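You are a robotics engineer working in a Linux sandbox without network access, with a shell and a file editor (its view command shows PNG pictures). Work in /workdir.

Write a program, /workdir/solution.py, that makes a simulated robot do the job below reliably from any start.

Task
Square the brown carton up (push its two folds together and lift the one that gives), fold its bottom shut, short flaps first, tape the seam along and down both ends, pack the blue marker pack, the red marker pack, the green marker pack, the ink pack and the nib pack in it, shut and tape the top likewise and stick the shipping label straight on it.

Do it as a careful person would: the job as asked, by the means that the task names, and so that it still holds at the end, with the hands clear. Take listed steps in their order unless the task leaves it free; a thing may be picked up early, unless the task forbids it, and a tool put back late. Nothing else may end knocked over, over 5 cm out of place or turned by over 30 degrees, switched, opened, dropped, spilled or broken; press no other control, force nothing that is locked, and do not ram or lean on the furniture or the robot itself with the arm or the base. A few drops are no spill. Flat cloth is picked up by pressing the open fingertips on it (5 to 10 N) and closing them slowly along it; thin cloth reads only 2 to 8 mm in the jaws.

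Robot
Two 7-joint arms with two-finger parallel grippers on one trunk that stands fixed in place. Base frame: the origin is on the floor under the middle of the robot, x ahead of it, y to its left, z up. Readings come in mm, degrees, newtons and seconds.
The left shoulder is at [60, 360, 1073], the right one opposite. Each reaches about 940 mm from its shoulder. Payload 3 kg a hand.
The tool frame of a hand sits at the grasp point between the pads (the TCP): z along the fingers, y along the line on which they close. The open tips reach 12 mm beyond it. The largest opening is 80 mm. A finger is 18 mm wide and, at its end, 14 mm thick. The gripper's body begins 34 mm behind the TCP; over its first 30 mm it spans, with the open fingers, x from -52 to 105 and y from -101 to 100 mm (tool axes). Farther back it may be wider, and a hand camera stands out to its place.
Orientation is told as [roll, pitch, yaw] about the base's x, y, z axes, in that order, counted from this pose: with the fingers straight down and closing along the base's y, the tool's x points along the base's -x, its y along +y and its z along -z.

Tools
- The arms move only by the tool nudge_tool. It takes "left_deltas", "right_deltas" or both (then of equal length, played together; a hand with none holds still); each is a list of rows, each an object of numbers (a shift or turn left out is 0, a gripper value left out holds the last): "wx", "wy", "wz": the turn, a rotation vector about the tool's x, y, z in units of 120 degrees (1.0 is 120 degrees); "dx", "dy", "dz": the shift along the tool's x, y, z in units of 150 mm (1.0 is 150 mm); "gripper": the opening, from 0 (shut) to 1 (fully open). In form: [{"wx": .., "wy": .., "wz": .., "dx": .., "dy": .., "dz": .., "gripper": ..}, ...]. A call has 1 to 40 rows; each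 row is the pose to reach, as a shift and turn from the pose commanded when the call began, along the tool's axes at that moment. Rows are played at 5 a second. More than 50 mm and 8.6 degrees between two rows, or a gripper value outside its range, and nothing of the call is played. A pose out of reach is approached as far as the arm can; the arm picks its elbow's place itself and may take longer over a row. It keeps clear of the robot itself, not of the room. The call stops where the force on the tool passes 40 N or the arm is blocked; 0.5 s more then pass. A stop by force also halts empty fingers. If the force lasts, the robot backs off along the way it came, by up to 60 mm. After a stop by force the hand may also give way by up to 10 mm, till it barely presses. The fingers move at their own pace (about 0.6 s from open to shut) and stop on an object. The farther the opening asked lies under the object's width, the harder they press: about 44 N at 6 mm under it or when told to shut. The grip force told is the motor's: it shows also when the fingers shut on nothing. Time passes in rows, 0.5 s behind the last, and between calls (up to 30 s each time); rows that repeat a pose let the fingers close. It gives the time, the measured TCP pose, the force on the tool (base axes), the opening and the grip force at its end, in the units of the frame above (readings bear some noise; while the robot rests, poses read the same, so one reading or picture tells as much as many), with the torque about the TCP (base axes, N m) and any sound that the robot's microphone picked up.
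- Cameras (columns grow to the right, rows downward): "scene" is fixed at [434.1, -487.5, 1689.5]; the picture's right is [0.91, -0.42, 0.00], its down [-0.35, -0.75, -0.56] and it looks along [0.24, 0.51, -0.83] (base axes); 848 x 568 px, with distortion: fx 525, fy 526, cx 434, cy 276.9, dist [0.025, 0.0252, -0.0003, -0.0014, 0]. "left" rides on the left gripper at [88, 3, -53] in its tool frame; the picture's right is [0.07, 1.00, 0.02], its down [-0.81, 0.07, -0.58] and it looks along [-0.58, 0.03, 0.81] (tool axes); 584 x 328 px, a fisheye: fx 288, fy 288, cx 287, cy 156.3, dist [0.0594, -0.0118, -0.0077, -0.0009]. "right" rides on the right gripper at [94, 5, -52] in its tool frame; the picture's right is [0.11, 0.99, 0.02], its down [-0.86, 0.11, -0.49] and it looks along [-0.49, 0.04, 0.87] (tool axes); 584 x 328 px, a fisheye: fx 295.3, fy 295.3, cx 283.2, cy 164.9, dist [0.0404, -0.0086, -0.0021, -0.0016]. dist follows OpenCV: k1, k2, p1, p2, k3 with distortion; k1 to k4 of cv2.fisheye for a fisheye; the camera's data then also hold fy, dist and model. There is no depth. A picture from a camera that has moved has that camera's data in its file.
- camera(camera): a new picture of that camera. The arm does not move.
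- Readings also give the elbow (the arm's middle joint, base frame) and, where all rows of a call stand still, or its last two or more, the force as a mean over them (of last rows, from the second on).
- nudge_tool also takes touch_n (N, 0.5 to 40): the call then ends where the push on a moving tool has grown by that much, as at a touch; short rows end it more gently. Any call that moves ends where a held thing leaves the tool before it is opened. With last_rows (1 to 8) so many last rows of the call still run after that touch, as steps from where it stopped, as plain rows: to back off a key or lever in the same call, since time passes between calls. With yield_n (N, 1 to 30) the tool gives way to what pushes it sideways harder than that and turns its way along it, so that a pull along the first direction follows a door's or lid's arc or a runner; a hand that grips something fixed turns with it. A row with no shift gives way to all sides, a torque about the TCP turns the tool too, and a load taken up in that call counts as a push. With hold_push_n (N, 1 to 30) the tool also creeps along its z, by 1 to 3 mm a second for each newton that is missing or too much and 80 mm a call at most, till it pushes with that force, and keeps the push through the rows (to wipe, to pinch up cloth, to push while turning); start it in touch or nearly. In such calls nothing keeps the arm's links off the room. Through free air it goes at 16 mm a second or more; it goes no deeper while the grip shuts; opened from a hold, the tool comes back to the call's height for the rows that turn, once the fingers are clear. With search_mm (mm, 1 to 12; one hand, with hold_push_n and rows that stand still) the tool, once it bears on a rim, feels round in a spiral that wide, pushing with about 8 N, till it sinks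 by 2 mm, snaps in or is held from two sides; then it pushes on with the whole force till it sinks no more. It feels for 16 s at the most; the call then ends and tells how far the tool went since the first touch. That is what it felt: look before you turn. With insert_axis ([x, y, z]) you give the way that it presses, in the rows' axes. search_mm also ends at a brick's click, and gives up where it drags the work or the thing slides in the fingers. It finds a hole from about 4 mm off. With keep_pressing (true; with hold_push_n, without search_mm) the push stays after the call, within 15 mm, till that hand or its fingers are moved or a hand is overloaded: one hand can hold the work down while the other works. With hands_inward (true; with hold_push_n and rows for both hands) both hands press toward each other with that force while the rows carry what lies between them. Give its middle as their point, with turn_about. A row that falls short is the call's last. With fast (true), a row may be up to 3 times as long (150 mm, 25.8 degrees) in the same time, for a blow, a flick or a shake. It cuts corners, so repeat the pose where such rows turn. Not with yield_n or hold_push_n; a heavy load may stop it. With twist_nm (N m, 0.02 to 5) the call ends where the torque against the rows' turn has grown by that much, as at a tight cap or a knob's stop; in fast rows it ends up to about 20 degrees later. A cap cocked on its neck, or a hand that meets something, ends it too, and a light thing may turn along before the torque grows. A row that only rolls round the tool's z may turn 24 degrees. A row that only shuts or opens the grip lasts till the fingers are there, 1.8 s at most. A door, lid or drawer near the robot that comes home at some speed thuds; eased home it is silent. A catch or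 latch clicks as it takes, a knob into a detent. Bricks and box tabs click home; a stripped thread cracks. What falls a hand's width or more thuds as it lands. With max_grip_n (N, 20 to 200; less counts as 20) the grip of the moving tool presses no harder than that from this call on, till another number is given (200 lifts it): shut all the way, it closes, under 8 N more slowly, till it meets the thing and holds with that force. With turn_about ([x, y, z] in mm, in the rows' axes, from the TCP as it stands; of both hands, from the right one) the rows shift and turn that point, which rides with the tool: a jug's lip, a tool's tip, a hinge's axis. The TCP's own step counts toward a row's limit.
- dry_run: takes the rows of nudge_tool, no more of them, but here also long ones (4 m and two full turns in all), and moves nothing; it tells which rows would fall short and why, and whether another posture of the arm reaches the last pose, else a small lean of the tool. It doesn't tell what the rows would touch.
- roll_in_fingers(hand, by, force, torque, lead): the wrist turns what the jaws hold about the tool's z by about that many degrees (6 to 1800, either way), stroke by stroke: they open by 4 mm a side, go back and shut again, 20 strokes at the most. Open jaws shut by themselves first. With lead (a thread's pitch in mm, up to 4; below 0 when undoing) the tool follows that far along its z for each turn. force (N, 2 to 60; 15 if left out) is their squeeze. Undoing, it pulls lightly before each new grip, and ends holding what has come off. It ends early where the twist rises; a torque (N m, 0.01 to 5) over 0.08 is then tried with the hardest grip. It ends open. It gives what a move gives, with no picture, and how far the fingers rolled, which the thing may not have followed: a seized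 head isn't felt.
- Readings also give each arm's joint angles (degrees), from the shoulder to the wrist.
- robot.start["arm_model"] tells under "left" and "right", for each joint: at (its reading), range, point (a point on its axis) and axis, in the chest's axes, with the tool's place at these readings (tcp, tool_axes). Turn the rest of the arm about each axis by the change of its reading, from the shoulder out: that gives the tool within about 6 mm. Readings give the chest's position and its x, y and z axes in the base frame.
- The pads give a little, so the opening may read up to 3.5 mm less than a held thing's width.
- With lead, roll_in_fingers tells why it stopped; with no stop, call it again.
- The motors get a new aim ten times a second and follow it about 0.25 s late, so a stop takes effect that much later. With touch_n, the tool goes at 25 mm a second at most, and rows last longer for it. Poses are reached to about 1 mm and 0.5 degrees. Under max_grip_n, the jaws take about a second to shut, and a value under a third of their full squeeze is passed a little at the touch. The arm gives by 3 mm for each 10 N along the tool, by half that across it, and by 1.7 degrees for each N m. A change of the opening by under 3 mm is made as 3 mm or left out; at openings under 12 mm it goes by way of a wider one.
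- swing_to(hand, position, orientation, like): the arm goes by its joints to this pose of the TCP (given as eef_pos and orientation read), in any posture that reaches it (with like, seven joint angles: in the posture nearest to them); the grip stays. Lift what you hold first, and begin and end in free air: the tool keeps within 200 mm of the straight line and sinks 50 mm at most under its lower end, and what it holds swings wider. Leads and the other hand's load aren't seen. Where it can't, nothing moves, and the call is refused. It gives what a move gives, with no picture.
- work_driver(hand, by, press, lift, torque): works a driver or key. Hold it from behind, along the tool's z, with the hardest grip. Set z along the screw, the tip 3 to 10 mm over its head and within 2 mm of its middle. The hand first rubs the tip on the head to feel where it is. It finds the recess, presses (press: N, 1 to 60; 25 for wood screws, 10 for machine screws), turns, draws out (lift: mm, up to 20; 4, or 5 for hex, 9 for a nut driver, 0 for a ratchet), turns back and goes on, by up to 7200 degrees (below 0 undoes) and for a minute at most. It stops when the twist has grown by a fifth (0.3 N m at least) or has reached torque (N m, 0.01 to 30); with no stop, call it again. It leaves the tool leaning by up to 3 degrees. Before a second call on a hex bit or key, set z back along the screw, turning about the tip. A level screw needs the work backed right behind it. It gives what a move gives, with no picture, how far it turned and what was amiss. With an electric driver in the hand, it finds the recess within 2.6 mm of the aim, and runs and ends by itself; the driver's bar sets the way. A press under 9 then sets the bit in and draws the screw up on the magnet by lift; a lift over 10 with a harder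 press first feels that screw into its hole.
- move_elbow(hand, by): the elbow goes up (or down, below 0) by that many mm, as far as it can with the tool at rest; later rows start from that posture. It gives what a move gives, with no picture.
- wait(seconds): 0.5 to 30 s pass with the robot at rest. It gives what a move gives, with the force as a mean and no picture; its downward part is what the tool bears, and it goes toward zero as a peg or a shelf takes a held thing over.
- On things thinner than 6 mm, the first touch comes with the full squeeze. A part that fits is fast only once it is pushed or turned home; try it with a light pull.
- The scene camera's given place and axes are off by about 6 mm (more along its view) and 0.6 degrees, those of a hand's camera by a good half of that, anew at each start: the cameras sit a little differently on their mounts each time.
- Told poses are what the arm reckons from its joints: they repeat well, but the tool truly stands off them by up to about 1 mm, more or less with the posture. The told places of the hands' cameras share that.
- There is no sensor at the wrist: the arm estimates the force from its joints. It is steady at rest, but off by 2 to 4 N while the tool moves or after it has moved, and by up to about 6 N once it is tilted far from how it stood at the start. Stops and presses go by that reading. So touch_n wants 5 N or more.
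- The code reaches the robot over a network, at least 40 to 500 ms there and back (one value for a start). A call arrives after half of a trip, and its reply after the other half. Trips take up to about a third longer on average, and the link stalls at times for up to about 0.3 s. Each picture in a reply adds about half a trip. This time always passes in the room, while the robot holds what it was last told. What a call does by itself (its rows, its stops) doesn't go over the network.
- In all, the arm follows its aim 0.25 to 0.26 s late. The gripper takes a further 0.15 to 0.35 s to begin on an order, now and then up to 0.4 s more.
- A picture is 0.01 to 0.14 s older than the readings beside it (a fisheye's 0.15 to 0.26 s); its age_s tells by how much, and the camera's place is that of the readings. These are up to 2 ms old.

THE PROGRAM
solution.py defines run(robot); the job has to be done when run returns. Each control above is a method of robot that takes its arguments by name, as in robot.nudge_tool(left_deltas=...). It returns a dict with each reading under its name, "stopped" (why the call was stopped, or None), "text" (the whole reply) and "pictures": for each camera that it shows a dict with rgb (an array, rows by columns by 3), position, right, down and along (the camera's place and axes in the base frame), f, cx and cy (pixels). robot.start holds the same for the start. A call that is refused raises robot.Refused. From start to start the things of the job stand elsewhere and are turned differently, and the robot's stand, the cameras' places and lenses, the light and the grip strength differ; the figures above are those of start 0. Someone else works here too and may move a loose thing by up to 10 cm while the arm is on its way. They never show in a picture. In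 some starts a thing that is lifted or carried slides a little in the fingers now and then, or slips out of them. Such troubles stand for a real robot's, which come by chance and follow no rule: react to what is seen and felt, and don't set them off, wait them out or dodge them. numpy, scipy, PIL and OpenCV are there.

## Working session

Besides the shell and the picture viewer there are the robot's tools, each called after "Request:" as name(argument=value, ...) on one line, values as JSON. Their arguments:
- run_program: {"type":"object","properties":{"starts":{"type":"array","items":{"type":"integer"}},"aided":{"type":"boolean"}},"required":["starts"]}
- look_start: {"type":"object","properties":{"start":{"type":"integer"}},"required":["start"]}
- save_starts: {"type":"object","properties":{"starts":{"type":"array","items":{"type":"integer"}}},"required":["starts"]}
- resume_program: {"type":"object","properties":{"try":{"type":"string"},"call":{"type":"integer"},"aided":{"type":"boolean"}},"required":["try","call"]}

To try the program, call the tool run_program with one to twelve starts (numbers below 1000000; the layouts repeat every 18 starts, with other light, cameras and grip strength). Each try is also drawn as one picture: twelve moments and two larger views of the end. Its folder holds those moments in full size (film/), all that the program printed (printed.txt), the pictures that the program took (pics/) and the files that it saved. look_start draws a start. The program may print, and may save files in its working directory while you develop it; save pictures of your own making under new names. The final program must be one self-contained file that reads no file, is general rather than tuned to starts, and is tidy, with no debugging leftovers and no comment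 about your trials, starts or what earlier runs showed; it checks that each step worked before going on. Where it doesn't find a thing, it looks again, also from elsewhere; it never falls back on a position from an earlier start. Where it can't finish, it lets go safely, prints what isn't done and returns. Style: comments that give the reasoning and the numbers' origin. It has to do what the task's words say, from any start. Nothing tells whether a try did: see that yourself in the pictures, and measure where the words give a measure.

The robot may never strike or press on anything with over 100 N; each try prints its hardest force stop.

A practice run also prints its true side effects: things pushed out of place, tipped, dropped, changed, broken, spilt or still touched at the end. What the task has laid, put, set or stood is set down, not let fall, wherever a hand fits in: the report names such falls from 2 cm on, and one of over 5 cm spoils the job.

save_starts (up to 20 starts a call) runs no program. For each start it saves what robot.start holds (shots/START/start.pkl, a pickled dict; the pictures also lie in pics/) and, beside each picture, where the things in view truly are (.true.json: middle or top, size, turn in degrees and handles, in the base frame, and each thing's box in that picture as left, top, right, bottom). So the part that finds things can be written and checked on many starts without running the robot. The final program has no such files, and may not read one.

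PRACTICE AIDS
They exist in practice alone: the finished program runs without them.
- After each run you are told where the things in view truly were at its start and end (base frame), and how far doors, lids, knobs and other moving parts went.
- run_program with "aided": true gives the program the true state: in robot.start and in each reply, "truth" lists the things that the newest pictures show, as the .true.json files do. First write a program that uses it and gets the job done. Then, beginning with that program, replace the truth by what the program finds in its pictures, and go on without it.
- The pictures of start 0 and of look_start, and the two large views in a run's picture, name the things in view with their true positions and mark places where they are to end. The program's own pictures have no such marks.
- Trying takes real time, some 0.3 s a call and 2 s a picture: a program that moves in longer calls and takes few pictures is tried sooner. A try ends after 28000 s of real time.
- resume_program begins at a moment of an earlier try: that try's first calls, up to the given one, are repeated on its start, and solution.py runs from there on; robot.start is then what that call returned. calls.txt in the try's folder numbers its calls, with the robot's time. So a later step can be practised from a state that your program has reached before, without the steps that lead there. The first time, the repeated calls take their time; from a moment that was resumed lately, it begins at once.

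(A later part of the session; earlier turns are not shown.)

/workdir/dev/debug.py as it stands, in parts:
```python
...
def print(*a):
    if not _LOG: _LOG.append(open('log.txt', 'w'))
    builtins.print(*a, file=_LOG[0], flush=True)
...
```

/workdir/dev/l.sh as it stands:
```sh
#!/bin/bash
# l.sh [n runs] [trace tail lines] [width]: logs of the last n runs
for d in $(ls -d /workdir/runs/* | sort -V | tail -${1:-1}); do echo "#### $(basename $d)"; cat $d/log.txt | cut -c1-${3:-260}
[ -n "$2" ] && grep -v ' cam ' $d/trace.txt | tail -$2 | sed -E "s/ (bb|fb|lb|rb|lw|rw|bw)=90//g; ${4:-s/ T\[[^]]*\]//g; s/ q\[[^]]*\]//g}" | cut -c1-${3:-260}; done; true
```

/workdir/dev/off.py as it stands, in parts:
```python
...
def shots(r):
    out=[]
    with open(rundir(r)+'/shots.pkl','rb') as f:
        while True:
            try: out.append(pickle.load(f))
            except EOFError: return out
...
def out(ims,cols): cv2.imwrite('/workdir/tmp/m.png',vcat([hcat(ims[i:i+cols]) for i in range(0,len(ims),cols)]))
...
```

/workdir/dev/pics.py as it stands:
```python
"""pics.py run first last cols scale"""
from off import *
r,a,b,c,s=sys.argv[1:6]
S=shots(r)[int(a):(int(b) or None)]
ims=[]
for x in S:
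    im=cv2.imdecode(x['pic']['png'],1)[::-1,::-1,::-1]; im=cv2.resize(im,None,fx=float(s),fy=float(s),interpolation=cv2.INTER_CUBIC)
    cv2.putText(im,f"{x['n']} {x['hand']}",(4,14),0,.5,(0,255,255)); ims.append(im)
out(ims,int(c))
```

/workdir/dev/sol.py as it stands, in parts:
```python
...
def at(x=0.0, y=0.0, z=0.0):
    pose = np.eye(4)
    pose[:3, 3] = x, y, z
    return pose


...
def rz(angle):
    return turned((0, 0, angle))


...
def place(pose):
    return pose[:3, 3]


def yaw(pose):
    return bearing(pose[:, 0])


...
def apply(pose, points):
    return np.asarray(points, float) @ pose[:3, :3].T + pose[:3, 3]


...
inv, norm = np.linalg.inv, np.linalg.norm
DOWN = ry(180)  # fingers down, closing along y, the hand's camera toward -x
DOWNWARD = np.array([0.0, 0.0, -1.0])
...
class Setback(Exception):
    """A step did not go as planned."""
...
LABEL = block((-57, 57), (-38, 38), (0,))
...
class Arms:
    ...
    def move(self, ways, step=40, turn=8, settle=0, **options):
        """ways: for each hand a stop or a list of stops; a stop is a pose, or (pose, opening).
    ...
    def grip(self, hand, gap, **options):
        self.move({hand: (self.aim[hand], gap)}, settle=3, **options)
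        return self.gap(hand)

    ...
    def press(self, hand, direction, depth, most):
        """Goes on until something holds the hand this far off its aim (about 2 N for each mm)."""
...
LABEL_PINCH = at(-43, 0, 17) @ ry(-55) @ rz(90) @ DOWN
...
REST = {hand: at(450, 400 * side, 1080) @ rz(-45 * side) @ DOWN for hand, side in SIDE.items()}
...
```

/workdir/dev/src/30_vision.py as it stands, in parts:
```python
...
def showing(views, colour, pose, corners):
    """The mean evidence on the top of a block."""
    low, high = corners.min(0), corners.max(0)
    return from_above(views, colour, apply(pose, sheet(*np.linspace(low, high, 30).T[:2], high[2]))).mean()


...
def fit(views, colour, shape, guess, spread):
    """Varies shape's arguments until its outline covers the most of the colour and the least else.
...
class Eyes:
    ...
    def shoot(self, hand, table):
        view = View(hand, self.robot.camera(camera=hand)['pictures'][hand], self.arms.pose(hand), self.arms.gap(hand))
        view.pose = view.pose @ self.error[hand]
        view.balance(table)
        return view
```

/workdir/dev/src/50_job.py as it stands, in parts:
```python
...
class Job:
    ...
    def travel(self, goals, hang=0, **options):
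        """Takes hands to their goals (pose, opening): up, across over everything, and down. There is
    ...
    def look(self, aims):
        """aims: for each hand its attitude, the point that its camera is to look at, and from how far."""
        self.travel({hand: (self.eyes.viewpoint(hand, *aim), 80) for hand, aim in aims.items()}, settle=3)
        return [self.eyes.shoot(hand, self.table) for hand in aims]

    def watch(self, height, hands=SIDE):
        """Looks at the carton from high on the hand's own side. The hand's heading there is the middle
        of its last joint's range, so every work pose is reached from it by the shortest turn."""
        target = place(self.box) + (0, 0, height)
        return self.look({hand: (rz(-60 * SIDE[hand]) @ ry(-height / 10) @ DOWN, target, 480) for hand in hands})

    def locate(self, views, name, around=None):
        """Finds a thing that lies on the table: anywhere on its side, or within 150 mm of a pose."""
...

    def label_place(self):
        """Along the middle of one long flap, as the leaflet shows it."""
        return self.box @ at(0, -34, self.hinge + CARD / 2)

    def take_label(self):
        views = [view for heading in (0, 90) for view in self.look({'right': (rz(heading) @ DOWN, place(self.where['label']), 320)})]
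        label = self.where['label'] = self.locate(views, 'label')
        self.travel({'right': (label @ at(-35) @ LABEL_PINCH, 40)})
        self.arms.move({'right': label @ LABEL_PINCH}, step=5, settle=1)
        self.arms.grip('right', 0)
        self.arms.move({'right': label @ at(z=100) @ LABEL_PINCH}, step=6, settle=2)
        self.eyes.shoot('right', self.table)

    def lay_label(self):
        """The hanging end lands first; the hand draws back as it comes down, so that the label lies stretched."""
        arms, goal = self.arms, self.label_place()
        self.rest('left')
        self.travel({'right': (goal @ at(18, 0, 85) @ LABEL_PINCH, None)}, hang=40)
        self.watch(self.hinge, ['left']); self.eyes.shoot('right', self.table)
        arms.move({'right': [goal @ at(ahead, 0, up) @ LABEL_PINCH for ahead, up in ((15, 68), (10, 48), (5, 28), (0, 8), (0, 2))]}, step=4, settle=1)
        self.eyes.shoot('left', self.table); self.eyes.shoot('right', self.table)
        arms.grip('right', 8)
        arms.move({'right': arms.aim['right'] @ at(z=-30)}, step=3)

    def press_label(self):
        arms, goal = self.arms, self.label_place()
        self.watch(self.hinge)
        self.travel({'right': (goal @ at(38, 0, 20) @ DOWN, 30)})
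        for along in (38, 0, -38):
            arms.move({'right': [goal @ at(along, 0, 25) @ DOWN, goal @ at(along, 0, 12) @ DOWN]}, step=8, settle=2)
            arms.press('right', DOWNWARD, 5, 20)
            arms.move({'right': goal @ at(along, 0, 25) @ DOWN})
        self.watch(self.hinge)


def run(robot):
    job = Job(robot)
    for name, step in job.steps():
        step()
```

```bash
cd /workdir && dev/l.sh 1 40 250 's/ T\[[^]]*\]//g; s/ c=.* lab/ lab/'
```

```text
#### 073_start42
== 25 taking the label call=454 t=1045 real=0 c=[650,-121,796],165,90 bt=89 ft=89 lt=90 lw=90 rt=90 rw=90
  label: [869,-441,5] err [-0.1,0.6,1.6,0.0]
== 26 laying the label call=467 t=1073 real=21 c=[650,-121,796],165,90 bt=89 ft=89 lt=90 lw=90 rt=90 rw=90
  REFUSED 472 swing_to ['travel:725', 'lay_label:1204'] it found no way there; nothing moved
== 27 pressing the label on call=482 t=1103 real=76 c=[651,-121,796],165,90 bt=89 ft=89 lt=90 lw=90 rt=90 rw=90
== end call=506 t=1144 real=106 c=[651,-121,796],165,90 bt=89 bw=90 ft=89 lt=90 rt=90 rw=90
456 travel:725<look:748 R[785,-420,299] swing e[-0.1,0.1,0.5] F[-2,-1,2] t2.9 q[-2,35,-4,73,3,73,-6] lab[295,-331,74,20,0,73,75]
457 travel:729<look:748 R[785,-420,299] e[-0.0,-0.0,0.4] F[-2,-1,2] g80.1 q[-2,35,-4,73,3,73,-6] lab[295,-331,74,20,0,73,75]
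459 travel:725<look:748 R[801,-512,301] swing e[0.4,-0.2,-0.3] F[-1,0,2] t3.8 q[-10,43,-4,58,3,79,-103] lab[295,-331,74,20,0,73,75]
460 travel:729<look:748 R[801,-512,301] e[0.5,0.1,-0.2] F[-1,0,1] g80.1 q[-10,43,-4,58,3,79,-102] lab[295,-331,74,20,0,73,75]
462 travel:725<take_label:1194 R[791,-448,302] swing e[0.2,0.5,1.2] F[-1,1,2] t3.7 q[-40,28,32,113,-25,-11,-87] lab[295,-331,74,20,0,73,75]
463 travel:729<take_label:1194 R[791,-448,92] e[-0.0,0.5,-0.5] F[-1,1,2] g39.9 q[-23,52,13,106,-21,-31,-92] lab[295,-331,74,20,0,73,75]
464 take_label:1195 R[826,-445,92] e[0.1,0.2,-0.0] F[-1,2,3] g39.9 q[-22,56,14,98,-21,-26,-92] lab[295,-331,76,20,0,74,77]
465 take_label:1196 R[826,-445,92] e[-0.1,0.1,-0.0] F[-1,2,3] g0.3 q[-22,56,14,98,-21,-26,-92] lab[298,-330,85,20,1,74,97]
466 take_label:1197 R[826,-445,192] e[-0.2,-0.0,-0.0] F[-1,2,2] g0.3 q[-26,44,18,104,-24,-19,-88] lab[285,-334,157,20,47,117,197]
468 travel:721<rest:732 L[507,7,254] e[0.1,0.1,0.8] F[1,0,0] g80.1 q[26,4,13,128,-10,37,31] lab[286,-334,157,20,47,117,196]
469 travel:725<rest:732 L[450,400,335] swing e[0.4,0.2,0.2] F[2,-2,0] t2.9 q[0,-28,-5,145,-3,63,-48] lab[285,-334,157,20,47,117,196]
470 travel:729<rest:732 L[450,400,335] e[0.5,0.2,0.0] F[2,-1,0] g80.1 q[0,-28,-5,145,-3,63,-48] lab[285,-334,157,20,47,117,197]
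471 travel:721<lay_label:1204 R[826,-445,342] e[-0.6,-1.0,-0.5] F[0,0,3] g0.3 q[-41,30,36,105,-21,-3,-91] lab[288,-335,308,20,44,270,346]
472 travel:728<lay_label:1204 R[636,-73,342] e[-0.1,0.1,0.6] F[0,1,3] g0.3 q[4,6,28,120,-79,40,15] lab[8,-34,307,0,49,267,348]
473 travel:729<lay_label:1204 R[636,-73,210] e[-0.1,-0.0,0.7] F[0,2,4] g0.3 q[5,20,28,121,-100,44,35] lab[8,-34,174,0,49,133,215]
474 travel:725<look:748 L[534,146,417] swing e[-0.4,-1.4,0.8] F[0,1,0] t1.7 q[21,-12,1,121,8,63,-41] lab[9,-35,175,0,47,135,214]
475 travel:729<look:748 L[534,146,417] e[0.3,0.0,0.0] F[-1,1,0] g80.1 q[21,-12,1,121,8,63,-41] lab[9,-34,175,0,47,135,214]
478 lay_label:1206 R[619,-69,127] e[-1.5,1.2,4.9] F[-5,-2,18] g0.3 q[8,28,27,121,-107,46,44] lab[1,-33,120,0,11,104,136]
481 lay_label:1208 R[619,-69,127] e[-1.7,1.3,4.7] F[0,1,4] g8.7 q[8,28,27,121,-107,46,44] lab[0,-33,118,1,14,104,132]
482 lay_label:1209 R[595,-62,144] e[0.1,0.3,-0.1] F[-1,2,4] g8.7 q[9,25,28,124,-106,49,46] lab[-3,-33,105,1,0,104,106]
483 travel:721<look:748 R[595,-62,302] e[0.1,0.4,-0.2] F[-1,1,4] g8.7 q[6,5,30,126,-84,41,24] lab[-3,-33,105,1,0,104,106]
484 travel:725<look:748 R[529,-229,427] swing e[0.4,-0.2,-0.4] F[0,0,0] t3.3 q[13,-18,0,125,8,66,-50] lab[-3,-33,105,1,0,104,106]
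485 travel:729<look:748 L[534,146,417] e[-0.0,-0.4,-0.2] F[-1,0,0] g80.1 q[21,-12,1,121,8,63,-41] R[529,-229,427] e[0.4,-0.2,-0.5] F[0,0,0] g79.8 q[13,-18,0,125,8,66,-50] lab[-3,-33,105,1,0,104,106]
488 travel:725<press_label:1214 R[697,-89,252] swing e[-0.1,-0.6,0.3] F[-1,0,1] t4.7 q[26,29,-4,89,2,62,37] lab[-3,-33,105,1,0,104,106]
489 travel:729<press_label:1214 R[697,-89,128] e[0.2,-0.2,1.0] F[-1,0,2] g29.4 q[26,38,-3,93,2,49,36] lab[-3,-33,105,1,0,104,106]
490 press_label:1216 R[697,-89,120] e[-0.0,-0.3,0.1] F[-1,0,2] g29.4 q[26,39,-3,93,2,48,36] lab[-3,-33,105,1,0,104,106]
491 press_label:1217 R[697,-89,115] e[0.1,-0.1,3.0] F[-3,-1,6] g29.4 q[25,39,-3,93,3,48,36] lab[-3,-33,105,1,1,104,106]
492 press_label:1217 R[697,-89,113] e[0.1,0.0,4.9] F[-5,-2,11] g29.1 q[25,39,-3,93,3,48,36] lab[-3,-33,105,1,1,104,106]
493 press_label:1218 R[697,-89,133] e[-0.1,-0.5,0.0] F[-2,0,0] g29.4 q[26,38,-3,93,2,49,36] lab[-3,-33,105,1,1,104,106]
494 press_label:1216 R[660,-80,120] e[0.0,0.2,0.2] F[-1,0,1] g29.4 q[27,34,-3,101,2,44,39] lab[-3,-33,105,1,1,104,106]
495 press_label:1217 R[660,-80,115] e[0.2,0.2,2.7] F[-2,-1,5] g29.4 q[27,35,-2,101,2,44,38] lab[-3,-33,105,1,1,104,106]
496 press_label:1217 R[660,-80,113] e[0.3,0.3,4.9] F[-4,-2,10] g29.1 q[27,35,-2,101,2,44,38] lab[-3,-33,105,1,1,104,106]
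497 press_label:1218 R[660,-80,133] e[-0.6,-0.6,-0.3] F[-1,0,0] g29.4 q[27,33,-3,101,2,46,39] lab[-3,-33,105,1,1,104,106]
498 press_label:1216 R[624,-70,120] e[-0.1,-0.0,0.4] F[-2,0,1] g29.4 q[29,30,-2,108,2,41,41] lab[-3,-33,105,1,1,104,106]
499 press_label:1217 R[624,-70,115] e[-0.3,0.1,2.7] F[-3,-2,6] g29.4 q[29,30,-2,109,2,41,41] lab[-3,-33,105,1,1,104,105]
500 press_label:1217 R[624,-70,113] e[-0.3,0.1,4.9] F[-4,-3,10] g29.1 q[29,30,-2,109,2,41,41] lab[-3,-33,105,1,1,104,105]
501 press_label:1218 R[624,-70,133] e[-0.4,-0.2,-0.9] F[-1,-1,0] g29.4 q[29,29,-2,109,2,43,41] lab[-3,-33,105,1,1,104,105]
502 travel:721<look:748 R[624,-70,252] e[-0.5,-0.3,-0.0] F[-1,-1,0] g29.4 q[29,19,-2,105,1,56,42] lab[-3,-33,105,1,1,104,105]
503 travel:725<look:748 R[529,-229,427] swing e[-0.2,-0.1,0.3] F[-2,0,0] t3.2 q[15,-18,-2,125,8,66,-49] lab[-3,-33,105,1,1,104,105]
504 travel:729<look:748 L[534,146,417] e[-0.0,-0.3,-0.2] F[-1,-1,1] g80.1 q[21,-12,1,121,8,63,-41] R[529,-229,427] e[0.0,0.0,0.2] F[-1,0,0] g80.1 q[15,-18,-2,125,8,66,-49] lab[-3,-33,105,1,1,104,105]
```

```bash
cd /workdir/dev && python3 pics.py 73 2 0 3 0.8
```

```text
(no output)
```

View /workdir/tmp/m.png

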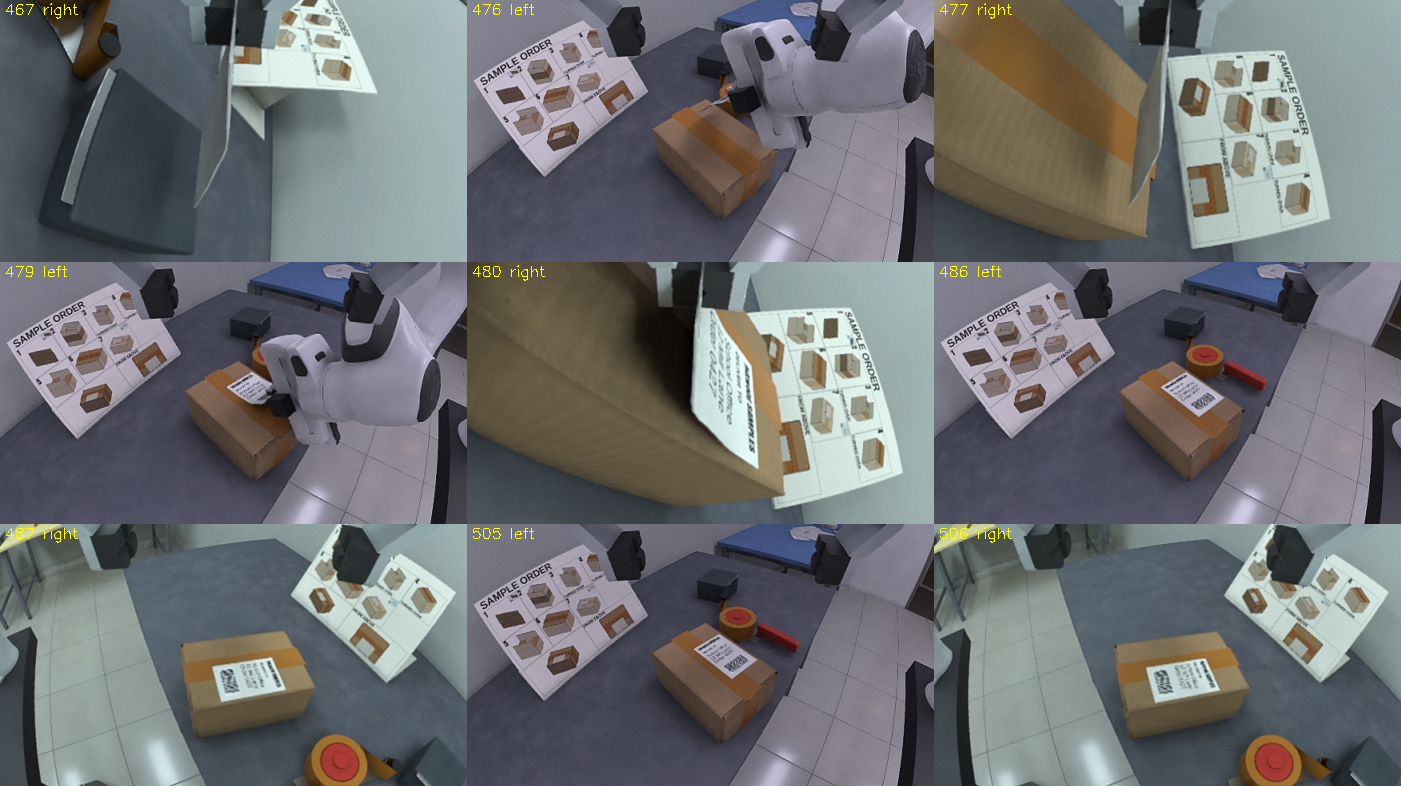

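```bash
cd /workdir/dev && python3 - <<'E'
from off import *
S=shots(73); S2=shots(72)
def im(x): return cv2.imdecode(x['pic']['png'],1)[::-1,::-1,::-1]
a=im(S[-1])[110:280,210:410]; b=im(S[4])[130:300,170:370]
print([(s['n'],s['hand']) for s in S2])
c=im(S2[3]); d=im(S2[2])
out([cv2.resize(a,None,fx=3,fy=3,interpolation=cv2.INTER_CUBIC),cv2.resize(b,None,fx=3,fy=3,interpolation=cv2.INTER_CUBIC),c.copy(),d.copy()],2)
E
```

```text
[(448, 'left'), (449, 'right'), (453, 'left'), (454, 'right'), (458, 'right')]
```

View /workdir/tmp/m.png

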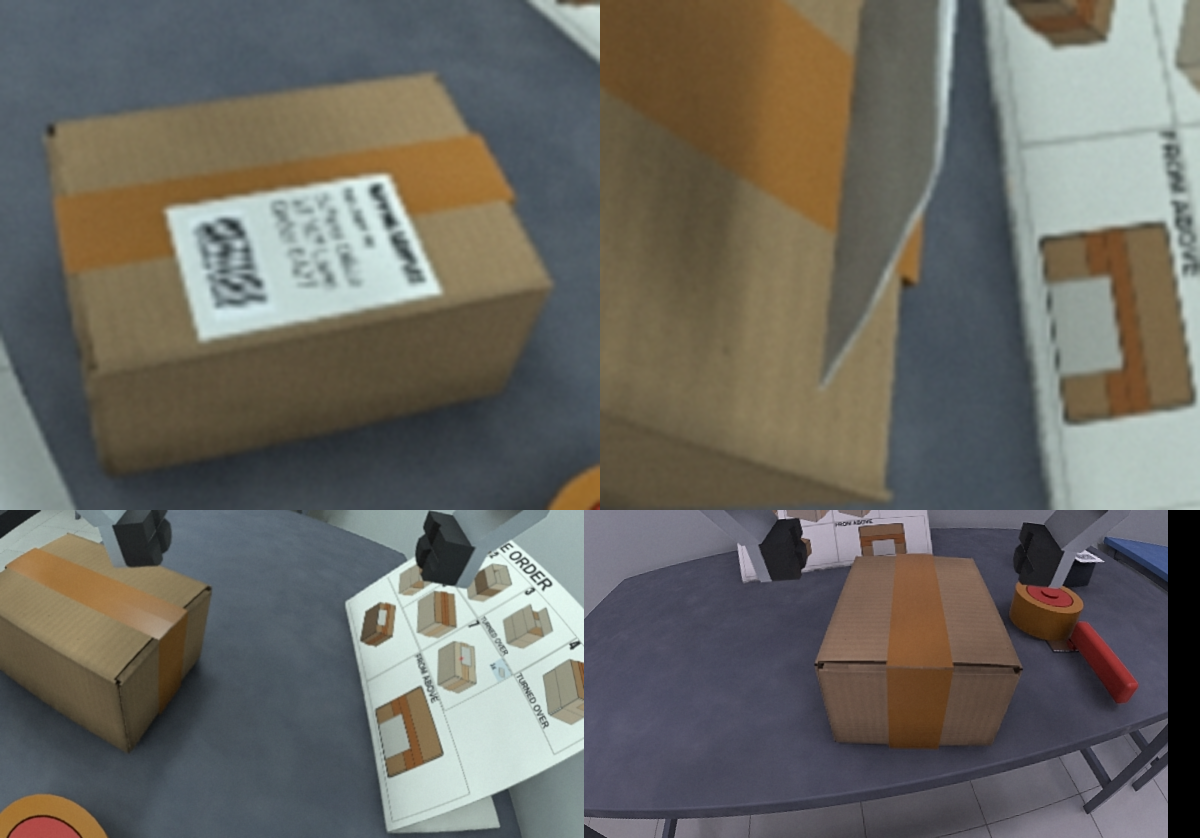

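```bash
cd /workdir && python3 - <<'E'
p='dev/src/50_job.py'; s=open(p).read()
a=s.index("    def label_place(self):"); b=s.index("def run(robot):")
s=s[:a]+'''    def label_place(self):
        """Along the middle of one long flap, as the leaflet shows it."""
        return self.box @ at(0, -34, self.hinge)

    def take_label(self):
        views = [view for heading in (0, 90) for view in self.look({'right': (rz(heading) @ DOWN, place(self.where['label']), 320)})]
        label = self.where['label'] = self.locate(views, 'label')
        self.travel({'left': (REST['left'], 80), 'right': (label @ at(-35) @ LABEL_PINCH, 40)})
        self.arms.move({'right': label @ LABEL_PINCH}, step=5, settle=1)
        self.arms.grip('right', 0)
        self.arms.move({'right': label @ at(z=100) @ LABEL_PINCH}, step=6, settle=2)
        if showing([self.eyes.shoot('right', self.table)], 'white', label, LABEL) > 0:
            raise Setback('the label stayed on its feeder')

    def lay_label(self):
        """The hanging end lands first; the hand draws back as it comes down, so that the label lies
        stretched. It lets go just before the palm would meet the carton's edge."""
        arms, goal = self.arms, self.label_place()
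        self.travel({'right': (goal @ at(18, 0, 85) @ LABEL_PINCH, None)}, hang=40)
        arms.move({'right': [goal @ at(ahead, 0, up) @ LABEL_PINCH for ahead, up in ((15, 68), (10, 48), (5, 28), (0, 11))]}, step=4, settle=1)
        arms.grip('right', 8)
        arms.move({'right': arms.aim['right'] @ at(z=-30)}, step=3)

    def find_label(self):
        goal = self.label_place()
        (x, y, heading), match = fit(self.watch(self.hinge), 'white', lambda x, y, heading: [apply(goal @ at(x, y) @ rz(heading), LABEL)],
                                     np.zeros(3), np.array([8, 8, 4]))
        print('label', x, y, heading, match)
        if match < 0.35:
            raise Setback('the label is not on the carton')
        return goal @ at(x, y) @ rz(heading)

    def press_label(self):
        arms, label = self.arms, self.find_label()
        self.travel({'right': (label @ at(38, 0, 25) @ DOWN, 30)})
        for along in (38, 0, -38):
            arms.move({'right': [label @ at(along, 0, 25) @ DOWN, label @ at(along, 0, 8) @ DOWN]}, step=8, settle=2)
            arms.press('right', DOWNWARD, 5, 20)
            arms.move({'right': label @ at(along, 0, 25) @ DOWN})
        if abs(yaw(inv(self.box) @ self.find_label())) > 5:
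            print('the label is not straight')


'''+s[b:]
open(p,'w').write(s)
E
python3 dev/build.py; nproc
```

```text
2
```

Request:
run_program(starts=[92,98,100,103,104,105], aided=true)

```text
start 92: the program ran to its end; ended at 273 s after 130 calls; force stops 1, the hardest at 41 N; side effects: order carton front bottom is still touched; order gun is still touched; picture: runs/074_start92/film.png
truly, at the start (base frame, mm): brown carton middle [675.0, 170.0, 733.0], turned -99.0 degrees; marker pack middle [580.0, 375.0, 742.0], turned -95.0 degrees; brown carton inside top [631.0, 177.0, 810.0], turned -99.0 degrees; marker pack middle [666.0, 399.0, 742.0], turned -91.0 degrees; marker pack middle [743.0, 391.0, 742.0], turned -98.0 degrees; ink pack middle [826.0, 455.0, 751.0], turned -98.0 degrees; nib pack middle [887.0, 314.0, 751.0], turned -62.0 degrees; shipping label middle [828.0, -338.0, 807.0], turned -87.0 degrees; brown carton back bottom flap middle [564.0, 36.0, 742.0], turned to 0.0 degrees (shut 90.0, open 0.0); brown carton right bottom flap middle [563.0, 0.0, 736.0], turned to -0.0 degrees (shut 90.0, open 0.0); brown carton back wall middle [652.0, 22.0, 742.0], turned to 178.0 degrees (shut 90.0, open 0.0); brown carton front bottom flap middle [587.0, 184.0, 733.0], turned to 0.0 degrees (shut 90.0, open 0.0); brown carton left bottom flap middle [597.0, 218.0, 740.0], turned to 0.0 degrees (shut 90.0, open 0.0); brown carton back top flap middle [740.0, 8.0, 742.0], turned to 0.0 degrees (shut 90.0, open 0.0); brown carton left wall middle [681.0, 205.0, 740.0], turned to 2.0 degrees (shut 90.0, open 0.0); brown carton front top flap middle [763.0, 157.0, 733.0], turned to 0.0 degrees (shut 90.0, open 0.0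)
truly, at the end (base frame, mm): brown carton middle [653.0, -20.0, 858.0], turned -18.0 degrees; marker pack middle [580.0, 375.0, 742.0], turned -95.0 degrees; brown carton inside top [677.0, 52.0, 903.0], turned -18.0 degrees; marker pack middle [666.0, 399.0, 742.0], turned -91.0 degrees; marker pack middle [743.0, 391.0, 742.0], turned -98.0 degrees; ink pack middle [826.0, 455.0, 751.0], turned -98.0 degrees; nib pack middle [887.0, 314.0, 751.0], turned -62.0 degrees; shipping label middle [828.0, -338.0, 807.0], turned -87.0 degrees; brown carton left bottom flap middle [608.0, 76.0, 906.0], turned to 87.9 degrees (shut 90.0, open 0.0); red tape gun middle [875.0, -23.0, 990.0], turned 168.0 degrees; brown carton front bottom flap middle [664.0, 12.0, 927.0], turned to 61.7 degrees (shut 90.0, open 0.0); brown carton left wall middle [572.0, 88.0, 858.0], turned to 89.8 degrees (shut 90.0, open 0.0); brown carton back bottom flap middle [694.0, 102.0, 938.0], turned to 40.0 degrees (shut 90.0, open 0.0); brown carton back wall middle [702.0, 125.0, 858.0], turned to 90.2 degrees (shut 90.0, open 0.0); brown carton right bottom flap middle [748.0, 29.0, 907.0], turned to 87.8 degrees (shut 90.0, open 0.0); brown carton left top flap middle [572.0, 88.0, 773.0], turned to -0.0 degrees (shut 90.0, open 0.0)
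truly, parts that move: brown carton back bottom flap turns from 90 (shut) to 0 (open) degrees: 0 at the start, -2.3 to 74.5 on the way, 40 at the end; brown carton right bottom flap turns from 90 (shut) to 0 (open) degrees: -0 at the start, -0 to 108.2 on the way, 87.8 at the end; brown carton back wall turns from 90 (shut) to 0 (open) degrees: 178 at the start, 45 to 178 on the way, 90.2 at the end; brown carton front bottom flap turns from 90 (shut) to 0 (open) degrees: 0 at the start, -0.8 to 76 on the way, 61.7 at the end; brown carton left bottom flap turns from 90 (shut) to 0 (open) degrees: 0 at the start, 0 to 108.9 on the way, 87.9 at the end; brown carton back top flap turns from 90 (shut) to 0 (open) degrees: 0 at the start, 0 to 1.4 on the way, 1.4 at the end; brown carton left wall turns from 90 (shut) to 0 (open) degrees: 2 at the start, 2 to 135 on the way, 89.8 at the end; brown carton front top flap turns from 90 (shut) to 0 (open) degrees: 0 at the start, -0.5 to 1 on the way, 0.2 at the end

start 98: the program ran to its end; ended at 289 s after 134 calls; force stops 0; side effects: order gun is still touched; picture: runs/074_start98/film.png
truly, at the start (base frame, mm): marker pack middle [567.0, 442.0, 750.0], turned -90.0 degrees; brown carton inside top [685.0, 209.0, 817.0], turned -95.0 degrees; marker pack middle [650.0, 443.0, 750.0], turned -94.0 degrees; marker pack middle [728.0, 463.0, 750.0], turned -95.0 degrees; ink pack middle [863.0, 496.0, 758.0], turned -85.0 degrees; nib pack middle [883.0, 367.0, 758.0], turned -44.0 degrees; shipping label middle [859.0, -283.0, 814.0], turned -84.0 degrees; brown carton right bottom flap middle [628.0, 28.0, 743.0], turned to -0.0 degrees (shut 90.0, open 0.0); brown carton back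 bottom flap middle [627.0, 64.0, 750.0], turned to 0.0 degrees (shut 90.0, open 0.0); brown carton right wall middle [713.0, 21.0, 743.0], turned to 2.0 degrees (shut 90.0, open 0.0); brown carton back wall middle [716.0, 56.0, 750.0], turned to 178.0 degrees (shut 90.0, open 0.0); brown carton front bottom flap middle [640.0, 213.0, 740.0], turned to 0.0 degrees (shut 90.0, open 0.0); brown carton right top flap middle [797.0, 13.0, 743.0], turned to -0.0 degrees (shut 90.0, open 0.0); brown carton left bottom flap middle [647.0, 248.0, 747.0], turned to 0.0 degrees (shut 90.0, open 0.0); brown carton back top flap middle [804.0, 48.0, 750.0], turned to 0.0 degrees (shut 90.0, open 0.0); red tape gun middle [772.0, -168.0, 768.0], turned 19.0 degrees
truly, at the end (base frame, mm): brown carton middle [659.0, -11.0, 865.0], turned -16.0 degrees; marker pack middle [567.0, 442.0, 750.0], turned -90.0 degrees; marker pack middle [650.0, 443.0, 750.0], turned -94.0 degrees; marker pack middle [728.0, 463.0, 750.0], turned -95.0 degrees; ink pack middle [863.0, 496.0, 758.0], turned -85.0 degrees; nib pack middle [883.0, 367.0, 758.0], turned -44.0 degrees; shipping label middle [859.0, -283.0, 814.0], turned -84.0 degrees; red tape gun middle [718.0, -187.0, 891.0], turned 19.0 degrees; brown carton front bottom flap middle [665.0, 11.0, 947.0], turned to 35.5 degrees (shut 90.0, open 0.0); label feeder middle [884.0, -280.0, 776.0], turned -84.0 degrees; brown carton front top flap middle [659.0, -10.0, 776.0], turned to 1.1 degrees (shut 90.0, open 0.0); brown carton right bottom flap middle [752.0, 43.0, 915.0], turned to 84.9 degrees (shut 90.0, open 0.0); brown carton right top flap middle [788.0, 33.0, 780.0], turned to 0.0 degrees (shut 90.0, open 0.0); brown carton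 left bottom flap middle [609.0, 83.0, 915.0], turned to 85.8 degrees (shut 90.0, open 0.0); brown carton back bottom flap middle [697.0, 119.0, 949.0], turned to 29.4 degrees (shut 90.0, open 0.0); brown carton left wall middle [573.0, 94.0, 865.0], turned to 89.6 degrees (shut 90.0, open 0.0)
truly, parts that move: brown carton right bottom flap turns from 90 (shut) to 0 (open) degrees: -0 at the start, -0 to 107.6 on the way, 84.9 at the end; brown carton back bottom flap turns from 90 (shut) to 0 (open) degrees: 0 at the start, -2.4 to 74 on the way, 29.4 at the end; brown carton right wall turns from 90 (shut) to 0 (open) degrees: 2 at the start, 2 to 135 on the way, 89.6 at the end; brown carton back wall turns from 90 (shut) to 0 (open) degrees: 178 at the start, 45 to 178 on the way, 90.4 at the end; brown carton front bottom flap turns from 90 (shut) to 0 (open) degrees: 0 at the start, -1.3 to 74.5 on the way, 35.5 at the end; brown carton right top flap turns from 90 (shut) to 0 (open) degrees: -0 at the start, -0 to -0 on the way, 0 at the end; brown carton left bottom flap turns from 90 (shut) to 0 (open) degrees: 0 at the start, 0 to 107.7 on the way, 85.8 at the end; brown carton back top flap turns from 90 (shut) to 0 (open) degrees: 0 at the start, 0 to 2.7 on the way, 2.7 at the end

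start 100: the program ran to its end; ended at 259 s after 124 calls; force stops 0; side effects: order gun is still touched; picture: runs/074_start100/film.png
truly, at the start (base frame, mm): brown carton middle [673.0, 153.0, 732.0], turned -84.0 degrees; marker pack middle [665.0, 398.0, 742.0], turned -103.0 degrees; brown carton inside top [628.0, 149.0, 809.0], turned -84.0 degrees; marker pack middle [765.0, 377.0, 742.0], turned -108.0 degrees; marker pack middle [846.0, 228.0, 742.0], turned -100.0 degrees; ink pack middle [938.0, 300.0, 752.0], turned -54.0 degrees; nib pack middle [903.0, 444.0, 752.0], turned -56.0 degrees; shipping label middle [754.0, -399.0, 806.0], turned -61.0 degrees; brown carton back bottom flap middle [599.0, -5.0, 741.0], turned to 0.0 degrees (shut 90.0, open 0.0); brown carton right bottom flap middle [607.0, -39.0, 735.0], turned to -0.0 degrees (shut 90.0, open 0.0); brown carton back wall middle [688.0, 4.0, 741.0], turned to 178.0 degrees (shut 90.0, open 0.0); brown carton right wall middle [691.0, -31.0, 735.0], turned to 2.0 degrees (shut 90.0, open 0.0); brown carton front bottom flap middle [584.0, 144.0, 732.0], turned to 0.0 degrees (shut 90.0, open 0.0); brown carton left bottom flap middle [585.0, 180.0, 739.0], turned to 0.0 degrees (shut 90.0, open 0.0); brown carton right top flap middle [776.0, -23.0, 735.0], turned to -0.0 degrees (shut 90.0, open 0.0); brown carton back top flap middle [776.0, 13.0, 741.0], turned to 0.0 degrees (shut 90.0, open 0.0)
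truly, at the end (base frame, mm): brown carton middle [670.0, -48.0, 857.0], turned -15.0 degrees; marker pack middle [665.0, 398.0, 742.0], turned -103.0 degrees; brown carton inside top [690.0, 26.0, 902.0], turned -15.0 degrees; marker pack middle [765.0, 377.0, 742.0], turned -108.0 degrees; marker pack middle [846.0, 228.0, 742.0], turned -100.0 degrees; ink pack middle [938.0, 300.0, 752.0], turned -54.0 degrees; nib pack middle [903.0, 444.0, 752.0], turned -56.0 degrees; shipping label middle [754.0, -399.0, 806.0], turned -61.0 degrees; red tape gun middle [719.0, -209.0, 904.0], turned 2.0 degrees; brown carton front bottom flap middle [676.0, -26.0, 939.0], turned to 36.0 degrees (shut 90.0, open 0.0); brown carton right bottom flap middle [762.0, 7.0, 907.0], turned to 84.9 degrees (shut 90.0, open 0.0); label feeder middle [777.0, -386.0, 768.0], turned -61.0 degrees; brown carton front top flap middle [670.0, -47.0, 768.0], turned to 1.0 degrees (shut 90.0, open 0.0); brown carton right wall middle [799.0, -3.0, 857.0], turned to 89.5 degrees (shut 90.0, open 0.0); brown carton left bottom flap middle [620.0, 46.0, 906.0], turned to 85.9 degrees (shut 90.0, open 0.0); brown carton right top flap middle [799.0, -4.0, 772.0], turned to 0.0 degrees (shut 90.0, open 0.0)
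truly, parts that move: brown carton back bottom flap turns from 90 (shut) to 0 (open) degrees: 0 at the start, -2.4 to 74 on the way, 28.8 at the end; brown carton right bottom flap turns from 90 (shut) to 0 (open) degrees: -0 at the start, -0 to 106.7 on the way, 84.9 at the end; brown carton back wall turns from 90 (shut) to 0 (open) degrees: 178 at the start, 45 to 178 on the way, 90.5 at the end; brown carton right wall turns from 90 (shut) to 0 (open) degrees: 2 at the start, 2 to 135 on the way, 89.5 at the end; brown carton front bottom flap turns from 90 (shut) to 0 (open) degrees: 0 at the start, 0 to 74.8 on the way, 36 at the end; brown carton left bottom flap turns from 90 (shut) to 0 (open) degrees: 0 at the start, 0 to 107.7 on the way, 85.9 at the end; brown carton right top flap turns from 90 (shut) to 0 (open) degrees: -0 at the start, -0 to -0 on the way, 0 at the end; brown carton back top flap turns from 90 (shut) to 0 (open) degrees: 0 at the start, 0 to 1.5 on the way, 1.4 at the end

start 103: the program ran to its end; ended at 279 s after 132 calls; force stops 1, the hardest at 40 N; side effects: none; picture: runs/074_start103/film.png
truly, at the start (base frame, mm): brown carton middle [665.0, 104.0, 733.0], turned -71.0 degrees; marker pack middle [777.0, 362.0, 742.0], turned 91.0 degrees; brown carton inside top [623.0, 90.0, 810.0], turned -71.0 degrees; marker pack middle [700.0, 340.0, 742.0], turned -83.0 degrees; marker pack middle [622.0, 376.0, 742.0], turned 94.0 degrees; ink pack middle [941.0, 374.0, 750.0], turned -127.0 degrees; nib pack middle [845.0, 386.0, 750.0], turned -80.0 degrees; shipping label middle [762.0, -413.0, 807.0], turned -93.0 degrees; brown carton back bottom flap middle [629.0, -66.0, 742.0], turned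 to 0.0 degrees (shut 90.0, open 0.0); brown carton front bottom flap middle [581.0, 76.0, 733.0], turned to 0.0 degrees (shut 90.0, open 0.0); brown carton left bottom flap middle [573.0, 110.0, 740.0], turned to 0.0 degrees (shut 90.0, open 0.0); brown carton back wall middle [713.0, -38.0, 742.0], turned to 178.0 degrees (shut 90.0, open 0.0); brown carton left wall middle [653.0, 138.0, 740.0], turned to 2.0 degrees (shut 90.0, open 0.0); red tape gun middle [732.0, -240.0, 761.0], turned 41.0 degrees; brown carton back top flap middle [797.0, -9.0, 742.0], turned to 0.0 degrees (shut 90.0, open 0.0); brown carton left top flap middle [734.0, 165.0, 740.0], turned to 0.0 degrees (shut 90.0, open 0.0)
truly, at the end (base frame, mm): brown carton middle [660.0, -60.0, 858.0], turned -15.0 degrees; marker pack middle [777.0, 362.0, 742.0], turned 91.0 degrees; marker pack middle [700.0, 341.0, 742.0], turned -83.0 degrees; marker pack middle [622.0, 376.0, 742.0], turned 94.0 degrees; ink pack middle [941.0, 374.0, 750.0], turned -127.0 degrees; nib pack middle [845.0, 386.0, 750.0], turned -80.0 degrees; shipping label middle [762.0, -413.0, 807.0], turned -93.0 degrees; red tape gun middle [732.0, -240.0, 761.0], turned 41.0 degrees; label feeder middle [788.0, -414.0, 769.0], turned -93.0 degrees; brown carton front top flap middle [660.0, -60.0, 769.0], turned to 0.8 degrees (shut 90.0, open 0.0); brown carton right top flap middle [789.0, -16.0, 773.0], turned to 0.0 degrees (shut 90.0, open 0.0); brown carton front bottom flap middle [666.0, -38.0, 940.0], turned to 36.0 degrees (shut 90.0, open 0.0); brown carton right bottom flap middle [752.0, -5.0, 908.0], turned to 85.2 degrees (shut 90.0, open 0.0); brown carton left top flap middle [573.0, 43.0, 773.0],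 turned to 0.0 degrees (shut 90.0, open 0.0); brown carton left bottom flap middle [610.0, 33.0, 908.0], turned to 86.0 degrees (shut 90.0, open 0.0); brown carton left wall middle [573.0, 43.0, 858.0], turned to 89.5 degrees (shut 90.0, open 0.0)
truly, parts that move: brown carton back bottom flap turns from 90 (shut) to 0 (open) degrees: 0 at the start, -2.3 to 74.8 on the way, 30 at the end; brown carton front bottom flap turns from 90 (shut) to 0 (open) degrees: 0 at the start, -1.8 to 74.8 on the way, 36 at the end; brown carton left bottom flap turns from 90 (shut) to 0 (open) degrees: 0 at the start, 0 to 106.9 on the way, 86 at the end; brown carton back wall turns from 90 (shut) to 0 (open) degrees: 178 at the start, 45 to 178 on the way, 90.5 at the end; brown carton left wall turns from 90 (shut) to 0 (open) degrees: 2 at the start, 2 to 135 on the way, 89.5 at the end; brown carton back top flap turns from 90 (shut) to 0 (open) degrees: 0 at the start, 0 to 1.2 on the way, 1.2 at the end; brown carton left top flap turns from 90 (shut) to 0 (open) degrees: 0 at the start, 0 to 0 on the way, 0 at the end; brown carton front top flap turns from 90 (shut) to 0 (open) degrees: 0 at the start, 0 to 1.2 on the way, 0.8 at the end

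start 104: the program ran to its end; ended at 51 s after 27 calls; force stops 1, the hardest at 44 N; side effects: none; picture: runs/074_start104/film.png
truly, at the start (base frame, mm): brown carton middle [678.0, 77.0, 734.0], turned -78.0 degrees; marker pack middle [602.0, 330.0, 742.0], turned -88.0 degrees; brown carton inside top [634.0, 68.0, 810.0], turned -78.0 degrees; marker pack middle [686.0, 343.0, 742.0], turned -101.0 degrees; marker pack middle [770.0, 336.0, 742.0], turned -88.0 degrees; ink pack middle [886.0, 407.0, 751.0], turned -91.0 degrees; nib pack middle [883.0, 297.0, 751.0], turned -86.0 degrees; shipping label middle [789.0, -407.0, 807.0], turned -91.0 degrees; brown carton back bottom flap middle [622.0, -88.0, 743.0], turned to 0.0 degrees (shut 90.0, open 0.0); brown carton front bottom flap middle [591.0, 59.0, 734.0], turned to 0.0 degrees (shut 90.0, open 0.0); brown carton left bottom flap middle [587.0, 94.0, 740.0], turned to 0.0 degrees (shut 90.0, open 0.0); brown carton back wall middle [709.0, -69.0, 743.0], turned to 178.0 degrees (shut 90.0, open 0.0); brown carton left wall middle [670.0, 112.0, 740.0], turned to 2.0 degrees (shut 90.0, open 0.0); red tape gun middle [715.0, -269.0, 761.0], turned 10.0 degrees; brown carton left top flap middle [754.0, 129.0, 740.0], turned to 0.0 degrees (shut 90.0, open 0.0); brown carton back top flap middle [796.0, -51.0, 743.0], turned to 0.0 degrees (shut 90.0, open 0.0)
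truly, at the end (base frame, mm): brown carton middle [678.0, 77.0, 734.0], turned -78.0 degrees; marker pack middle [602.0, 330.0, 742.0], turned -88.0 degrees; brown carton inside top [634.0, 68.0, 810.0], turned -78.0 degrees; marker pack middle [686.0, 343.0, 742.0], turned -101.0 degrees; marker pack middle [770.0, 336.0, 742.0], turned -88.0 degrees; ink pack middle [886.0, 407.0, 751.0], turned -91.0 degrees; nib pack middle [883.0, 297.0, 751.0], turned -86.0 degrees; shipping label middle [789.0, -407.0, 807.0], turned -91.0 degrees; brown carton left bottom flap middle [587.0, 94.0, 740.0], turned to 0.0 degrees (shut 90.0, open 0.0); brown carton front bottom flap middle [591.0, 59.0, 734.0], turned to 0.0 degrees (shut 90.0, open 0.0); brown carton left wall middle [670.0, 112.0, 740.0], turned to 2.0 degrees (shut 90.0, open 0.0); brown carton back bottom flap middle [622.0, -88.0, 743.0], turned to 0.0 degrees (shut 90.0, open 0.0); brown carton back wall middle [709.0, -69.0, 743.0], turned to 178.0 degrees (shut 90.0, open 0.0); brown carton left top flap middle [754.0, 129.0, 740.0], turned to 0.0 degrees (shut 90.0, open 0.0); brown carton front top flap middle [765.0, 96.0, 734.0], turned to 0.0 degrees (shut 90.0, open 0.0); brown carton back top flap middle [796.0, -51.0, 743.0], turned to 0.0 degrees (shut 90.0, open 0.0)
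truly, parts that move: brown carton back bottom flap turns from 90 (shut) to 0 (open) degrees: 0 at the start, 0 to 0 on the way, 0 at the end; brown carton front bottom flap turns from 90 (shut) to 0 (open) degrees: 0 at the start, 0 to 0 on the way, 0 at the end; brown carton left bottom flap turns from 90 (shut) to 0 (open) degrees: 0 at the start, 0 to 0 on the way, 0 at the end; brown carton back wall turns from 90 (shut) to 0 (open) degrees: 178 at the start, 178 to 178 on the way, 178 at the end; brown carton left wall turns from 90 (shut) to 0 (open) degrees: 2 at the start, 2 to 2 on the way, 2 at the end; brown carton left top flap turns from 90 (shut) to 0 (open) degrees: 0 at the start, 0 to 0 on the way, 0 at the end; brown carton back top flap turns from 90 (shut) to 0 (open) degrees: 0 at the start, 0 to 0 on the way, 0 at the end; brown carton front top flap turns from 90 (shut) to 0 (open) degrees: 0 at the start, 0 to 0 on the way, 0 at the end

start 105: the program ran to its end; ended at 42 s after 27 calls; force stops 0; side effects: none; picture: runs/074_start105/film.png
truly, at the start (base frame, mm): brown carton middle [671.0, -29.0, 736.0], turned -89.0 degrees; marker pack middle [611.0, 265.0, 746.0], turned -92.0 degrees; brown carton inside top [627.0, -29.0, 813.0], turned -89.0 degrees; marker pack middle [695.0, 205.0, 746.0], turned -83.0 degrees; marker pack middle [767.0, 248.0, 746.0], turned -87.0 degrees; ink pack middle [890.0, 299.0, 756.0], turned -84.0 degrees; nib pack middle [872.0, 117.0, 756.0], turned -65.0 degrees; shipping label middle [733.0, -499.0, 810.0], turned -97.0 degrees; brown carton back bottom flap middle [584.0, -180.0, 745.0], turned to 0.0 degrees (shut 90.0, open 0.0); brown carton back wall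 middle [673.0, -179.0, 745.0], turned to 178.0 degrees (shut 90.0, open 0.0); brown carton back top flap middle [762.0, -177.0, 745.0], turned to 0.0 degrees (shut 90.0, open 0.0); brown carton front bottom flap middle [583.0, -30.0, 736.0], turned to 0.0 degrees (shut 90.0, open 0.0); brown carton left bottom flap middle [586.0, 5.0, 743.0], turned to 0.0 degrees (shut 90.0, open 0.0); brown carton left wall middle [671.0, 6.0, 743.0], turned to 2.0 degrees (shut 90.0, open 0.0); red tape gun middle [667.0, -356.0, 764.0], turned 0.0 degrees; brown carton front top flap middle [760.0, -28.0, 736.0], turned to 0.0 degrees (shut 90.0, open 0.0)
truly, at the end (base frame, mm): brown carton middle [671.0, -29.0, 736.0], turned -89.0 degrees; marker pack middle [611.0, 265.0, 746.0], turned -92.0 degrees; brown carton inside top [627.0, -29.0, 813.0], turned -89.0 degrees; marker pack middle [695.0, 205.0, 746.0], turned -83.0 degrees; marker pack middle [767.0, 248.0, 746.0], turned -87.0 degrees; ink pack middle [890.0, 299.0, 756.0], turned -84.0 degrees; nib pack middle [872.0, 117.0, 756.0], turned -65.0 degrees; shipping label middle [733.0, -499.0, 810.0], turned -97.0 degrees; brown carton left bottom flap middle [586.0, 5.0, 743.0], turned to 0.0 degrees (shut 90.0, open 0.0); brown carton left wall middle [671.0, 6.0, 743.0], turned to 2.0 degrees (shut 90.0, open 0.0); brown carton front bottom flap middle [583.0, -30.0, 736.0], turned to 0.0 degrees (shut 90.0, open 0.0); brown carton left top flap middle [756.0, 8.0, 743.0], turned to 0.0 degrees (shut 90.0, open 0.0); brown carton front top flap middle [760.0, -28.0, 736.0], turned to 0.0 degrees (shut 90.0, open 0.0); brown carton back bottom flap middle [584.0, -180.0, 745.0], turned to 0.0 degrees (shut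 90.0, open 0.0); brown carton back wall middle [673.0, -179.0, 745.0], turned to 178.0 degrees (shut 90.0, open 0.0); brown carton back top flap middle [762.0, -177.0, 745.0], turned to 0.0 degrees (shut 90.0, open 0.0)
truly, parts that move: brown carton back bottom flap turns from 90 (shut) to 0 (open) degrees: 0 at the start, 0 to 0 on the way, 0 at the end; brown carton back wall turns from 90 (shut) to 0 (open) degrees: 178 at the start, 178 to 178 on the way, 178 at the end; brown carton back top flap turns from 90 (shut) to 0 (open) degrees: 0 at the start, 0 to 0 on the way, 0 at the end; brown carton front bottom flap turns from 90 (shut) to 0 (open) degrees: 0 at the start, 0 to 0 on the way, 0 at the end; brown carton left bottom flap turns from 90 (shut) to 0 (open) degrees: 0 at the start, 0 to 0 on the way, 0 at the end; brown carton left wall turns from 90 (shut) to 0 (open) degrees: 2 at the start, 2 to 2 on the way, 2 at the end; brown carton front top flap turns from 90 (shut) to 0 (open) degrees: 0 at the start, 0 to 0 on the way, 0 at the end; brown carton left top flap turns from 90 (shut) to 0 (open) degrees: 0 at the start, 0 to 0 on the way, 0 at the end
```

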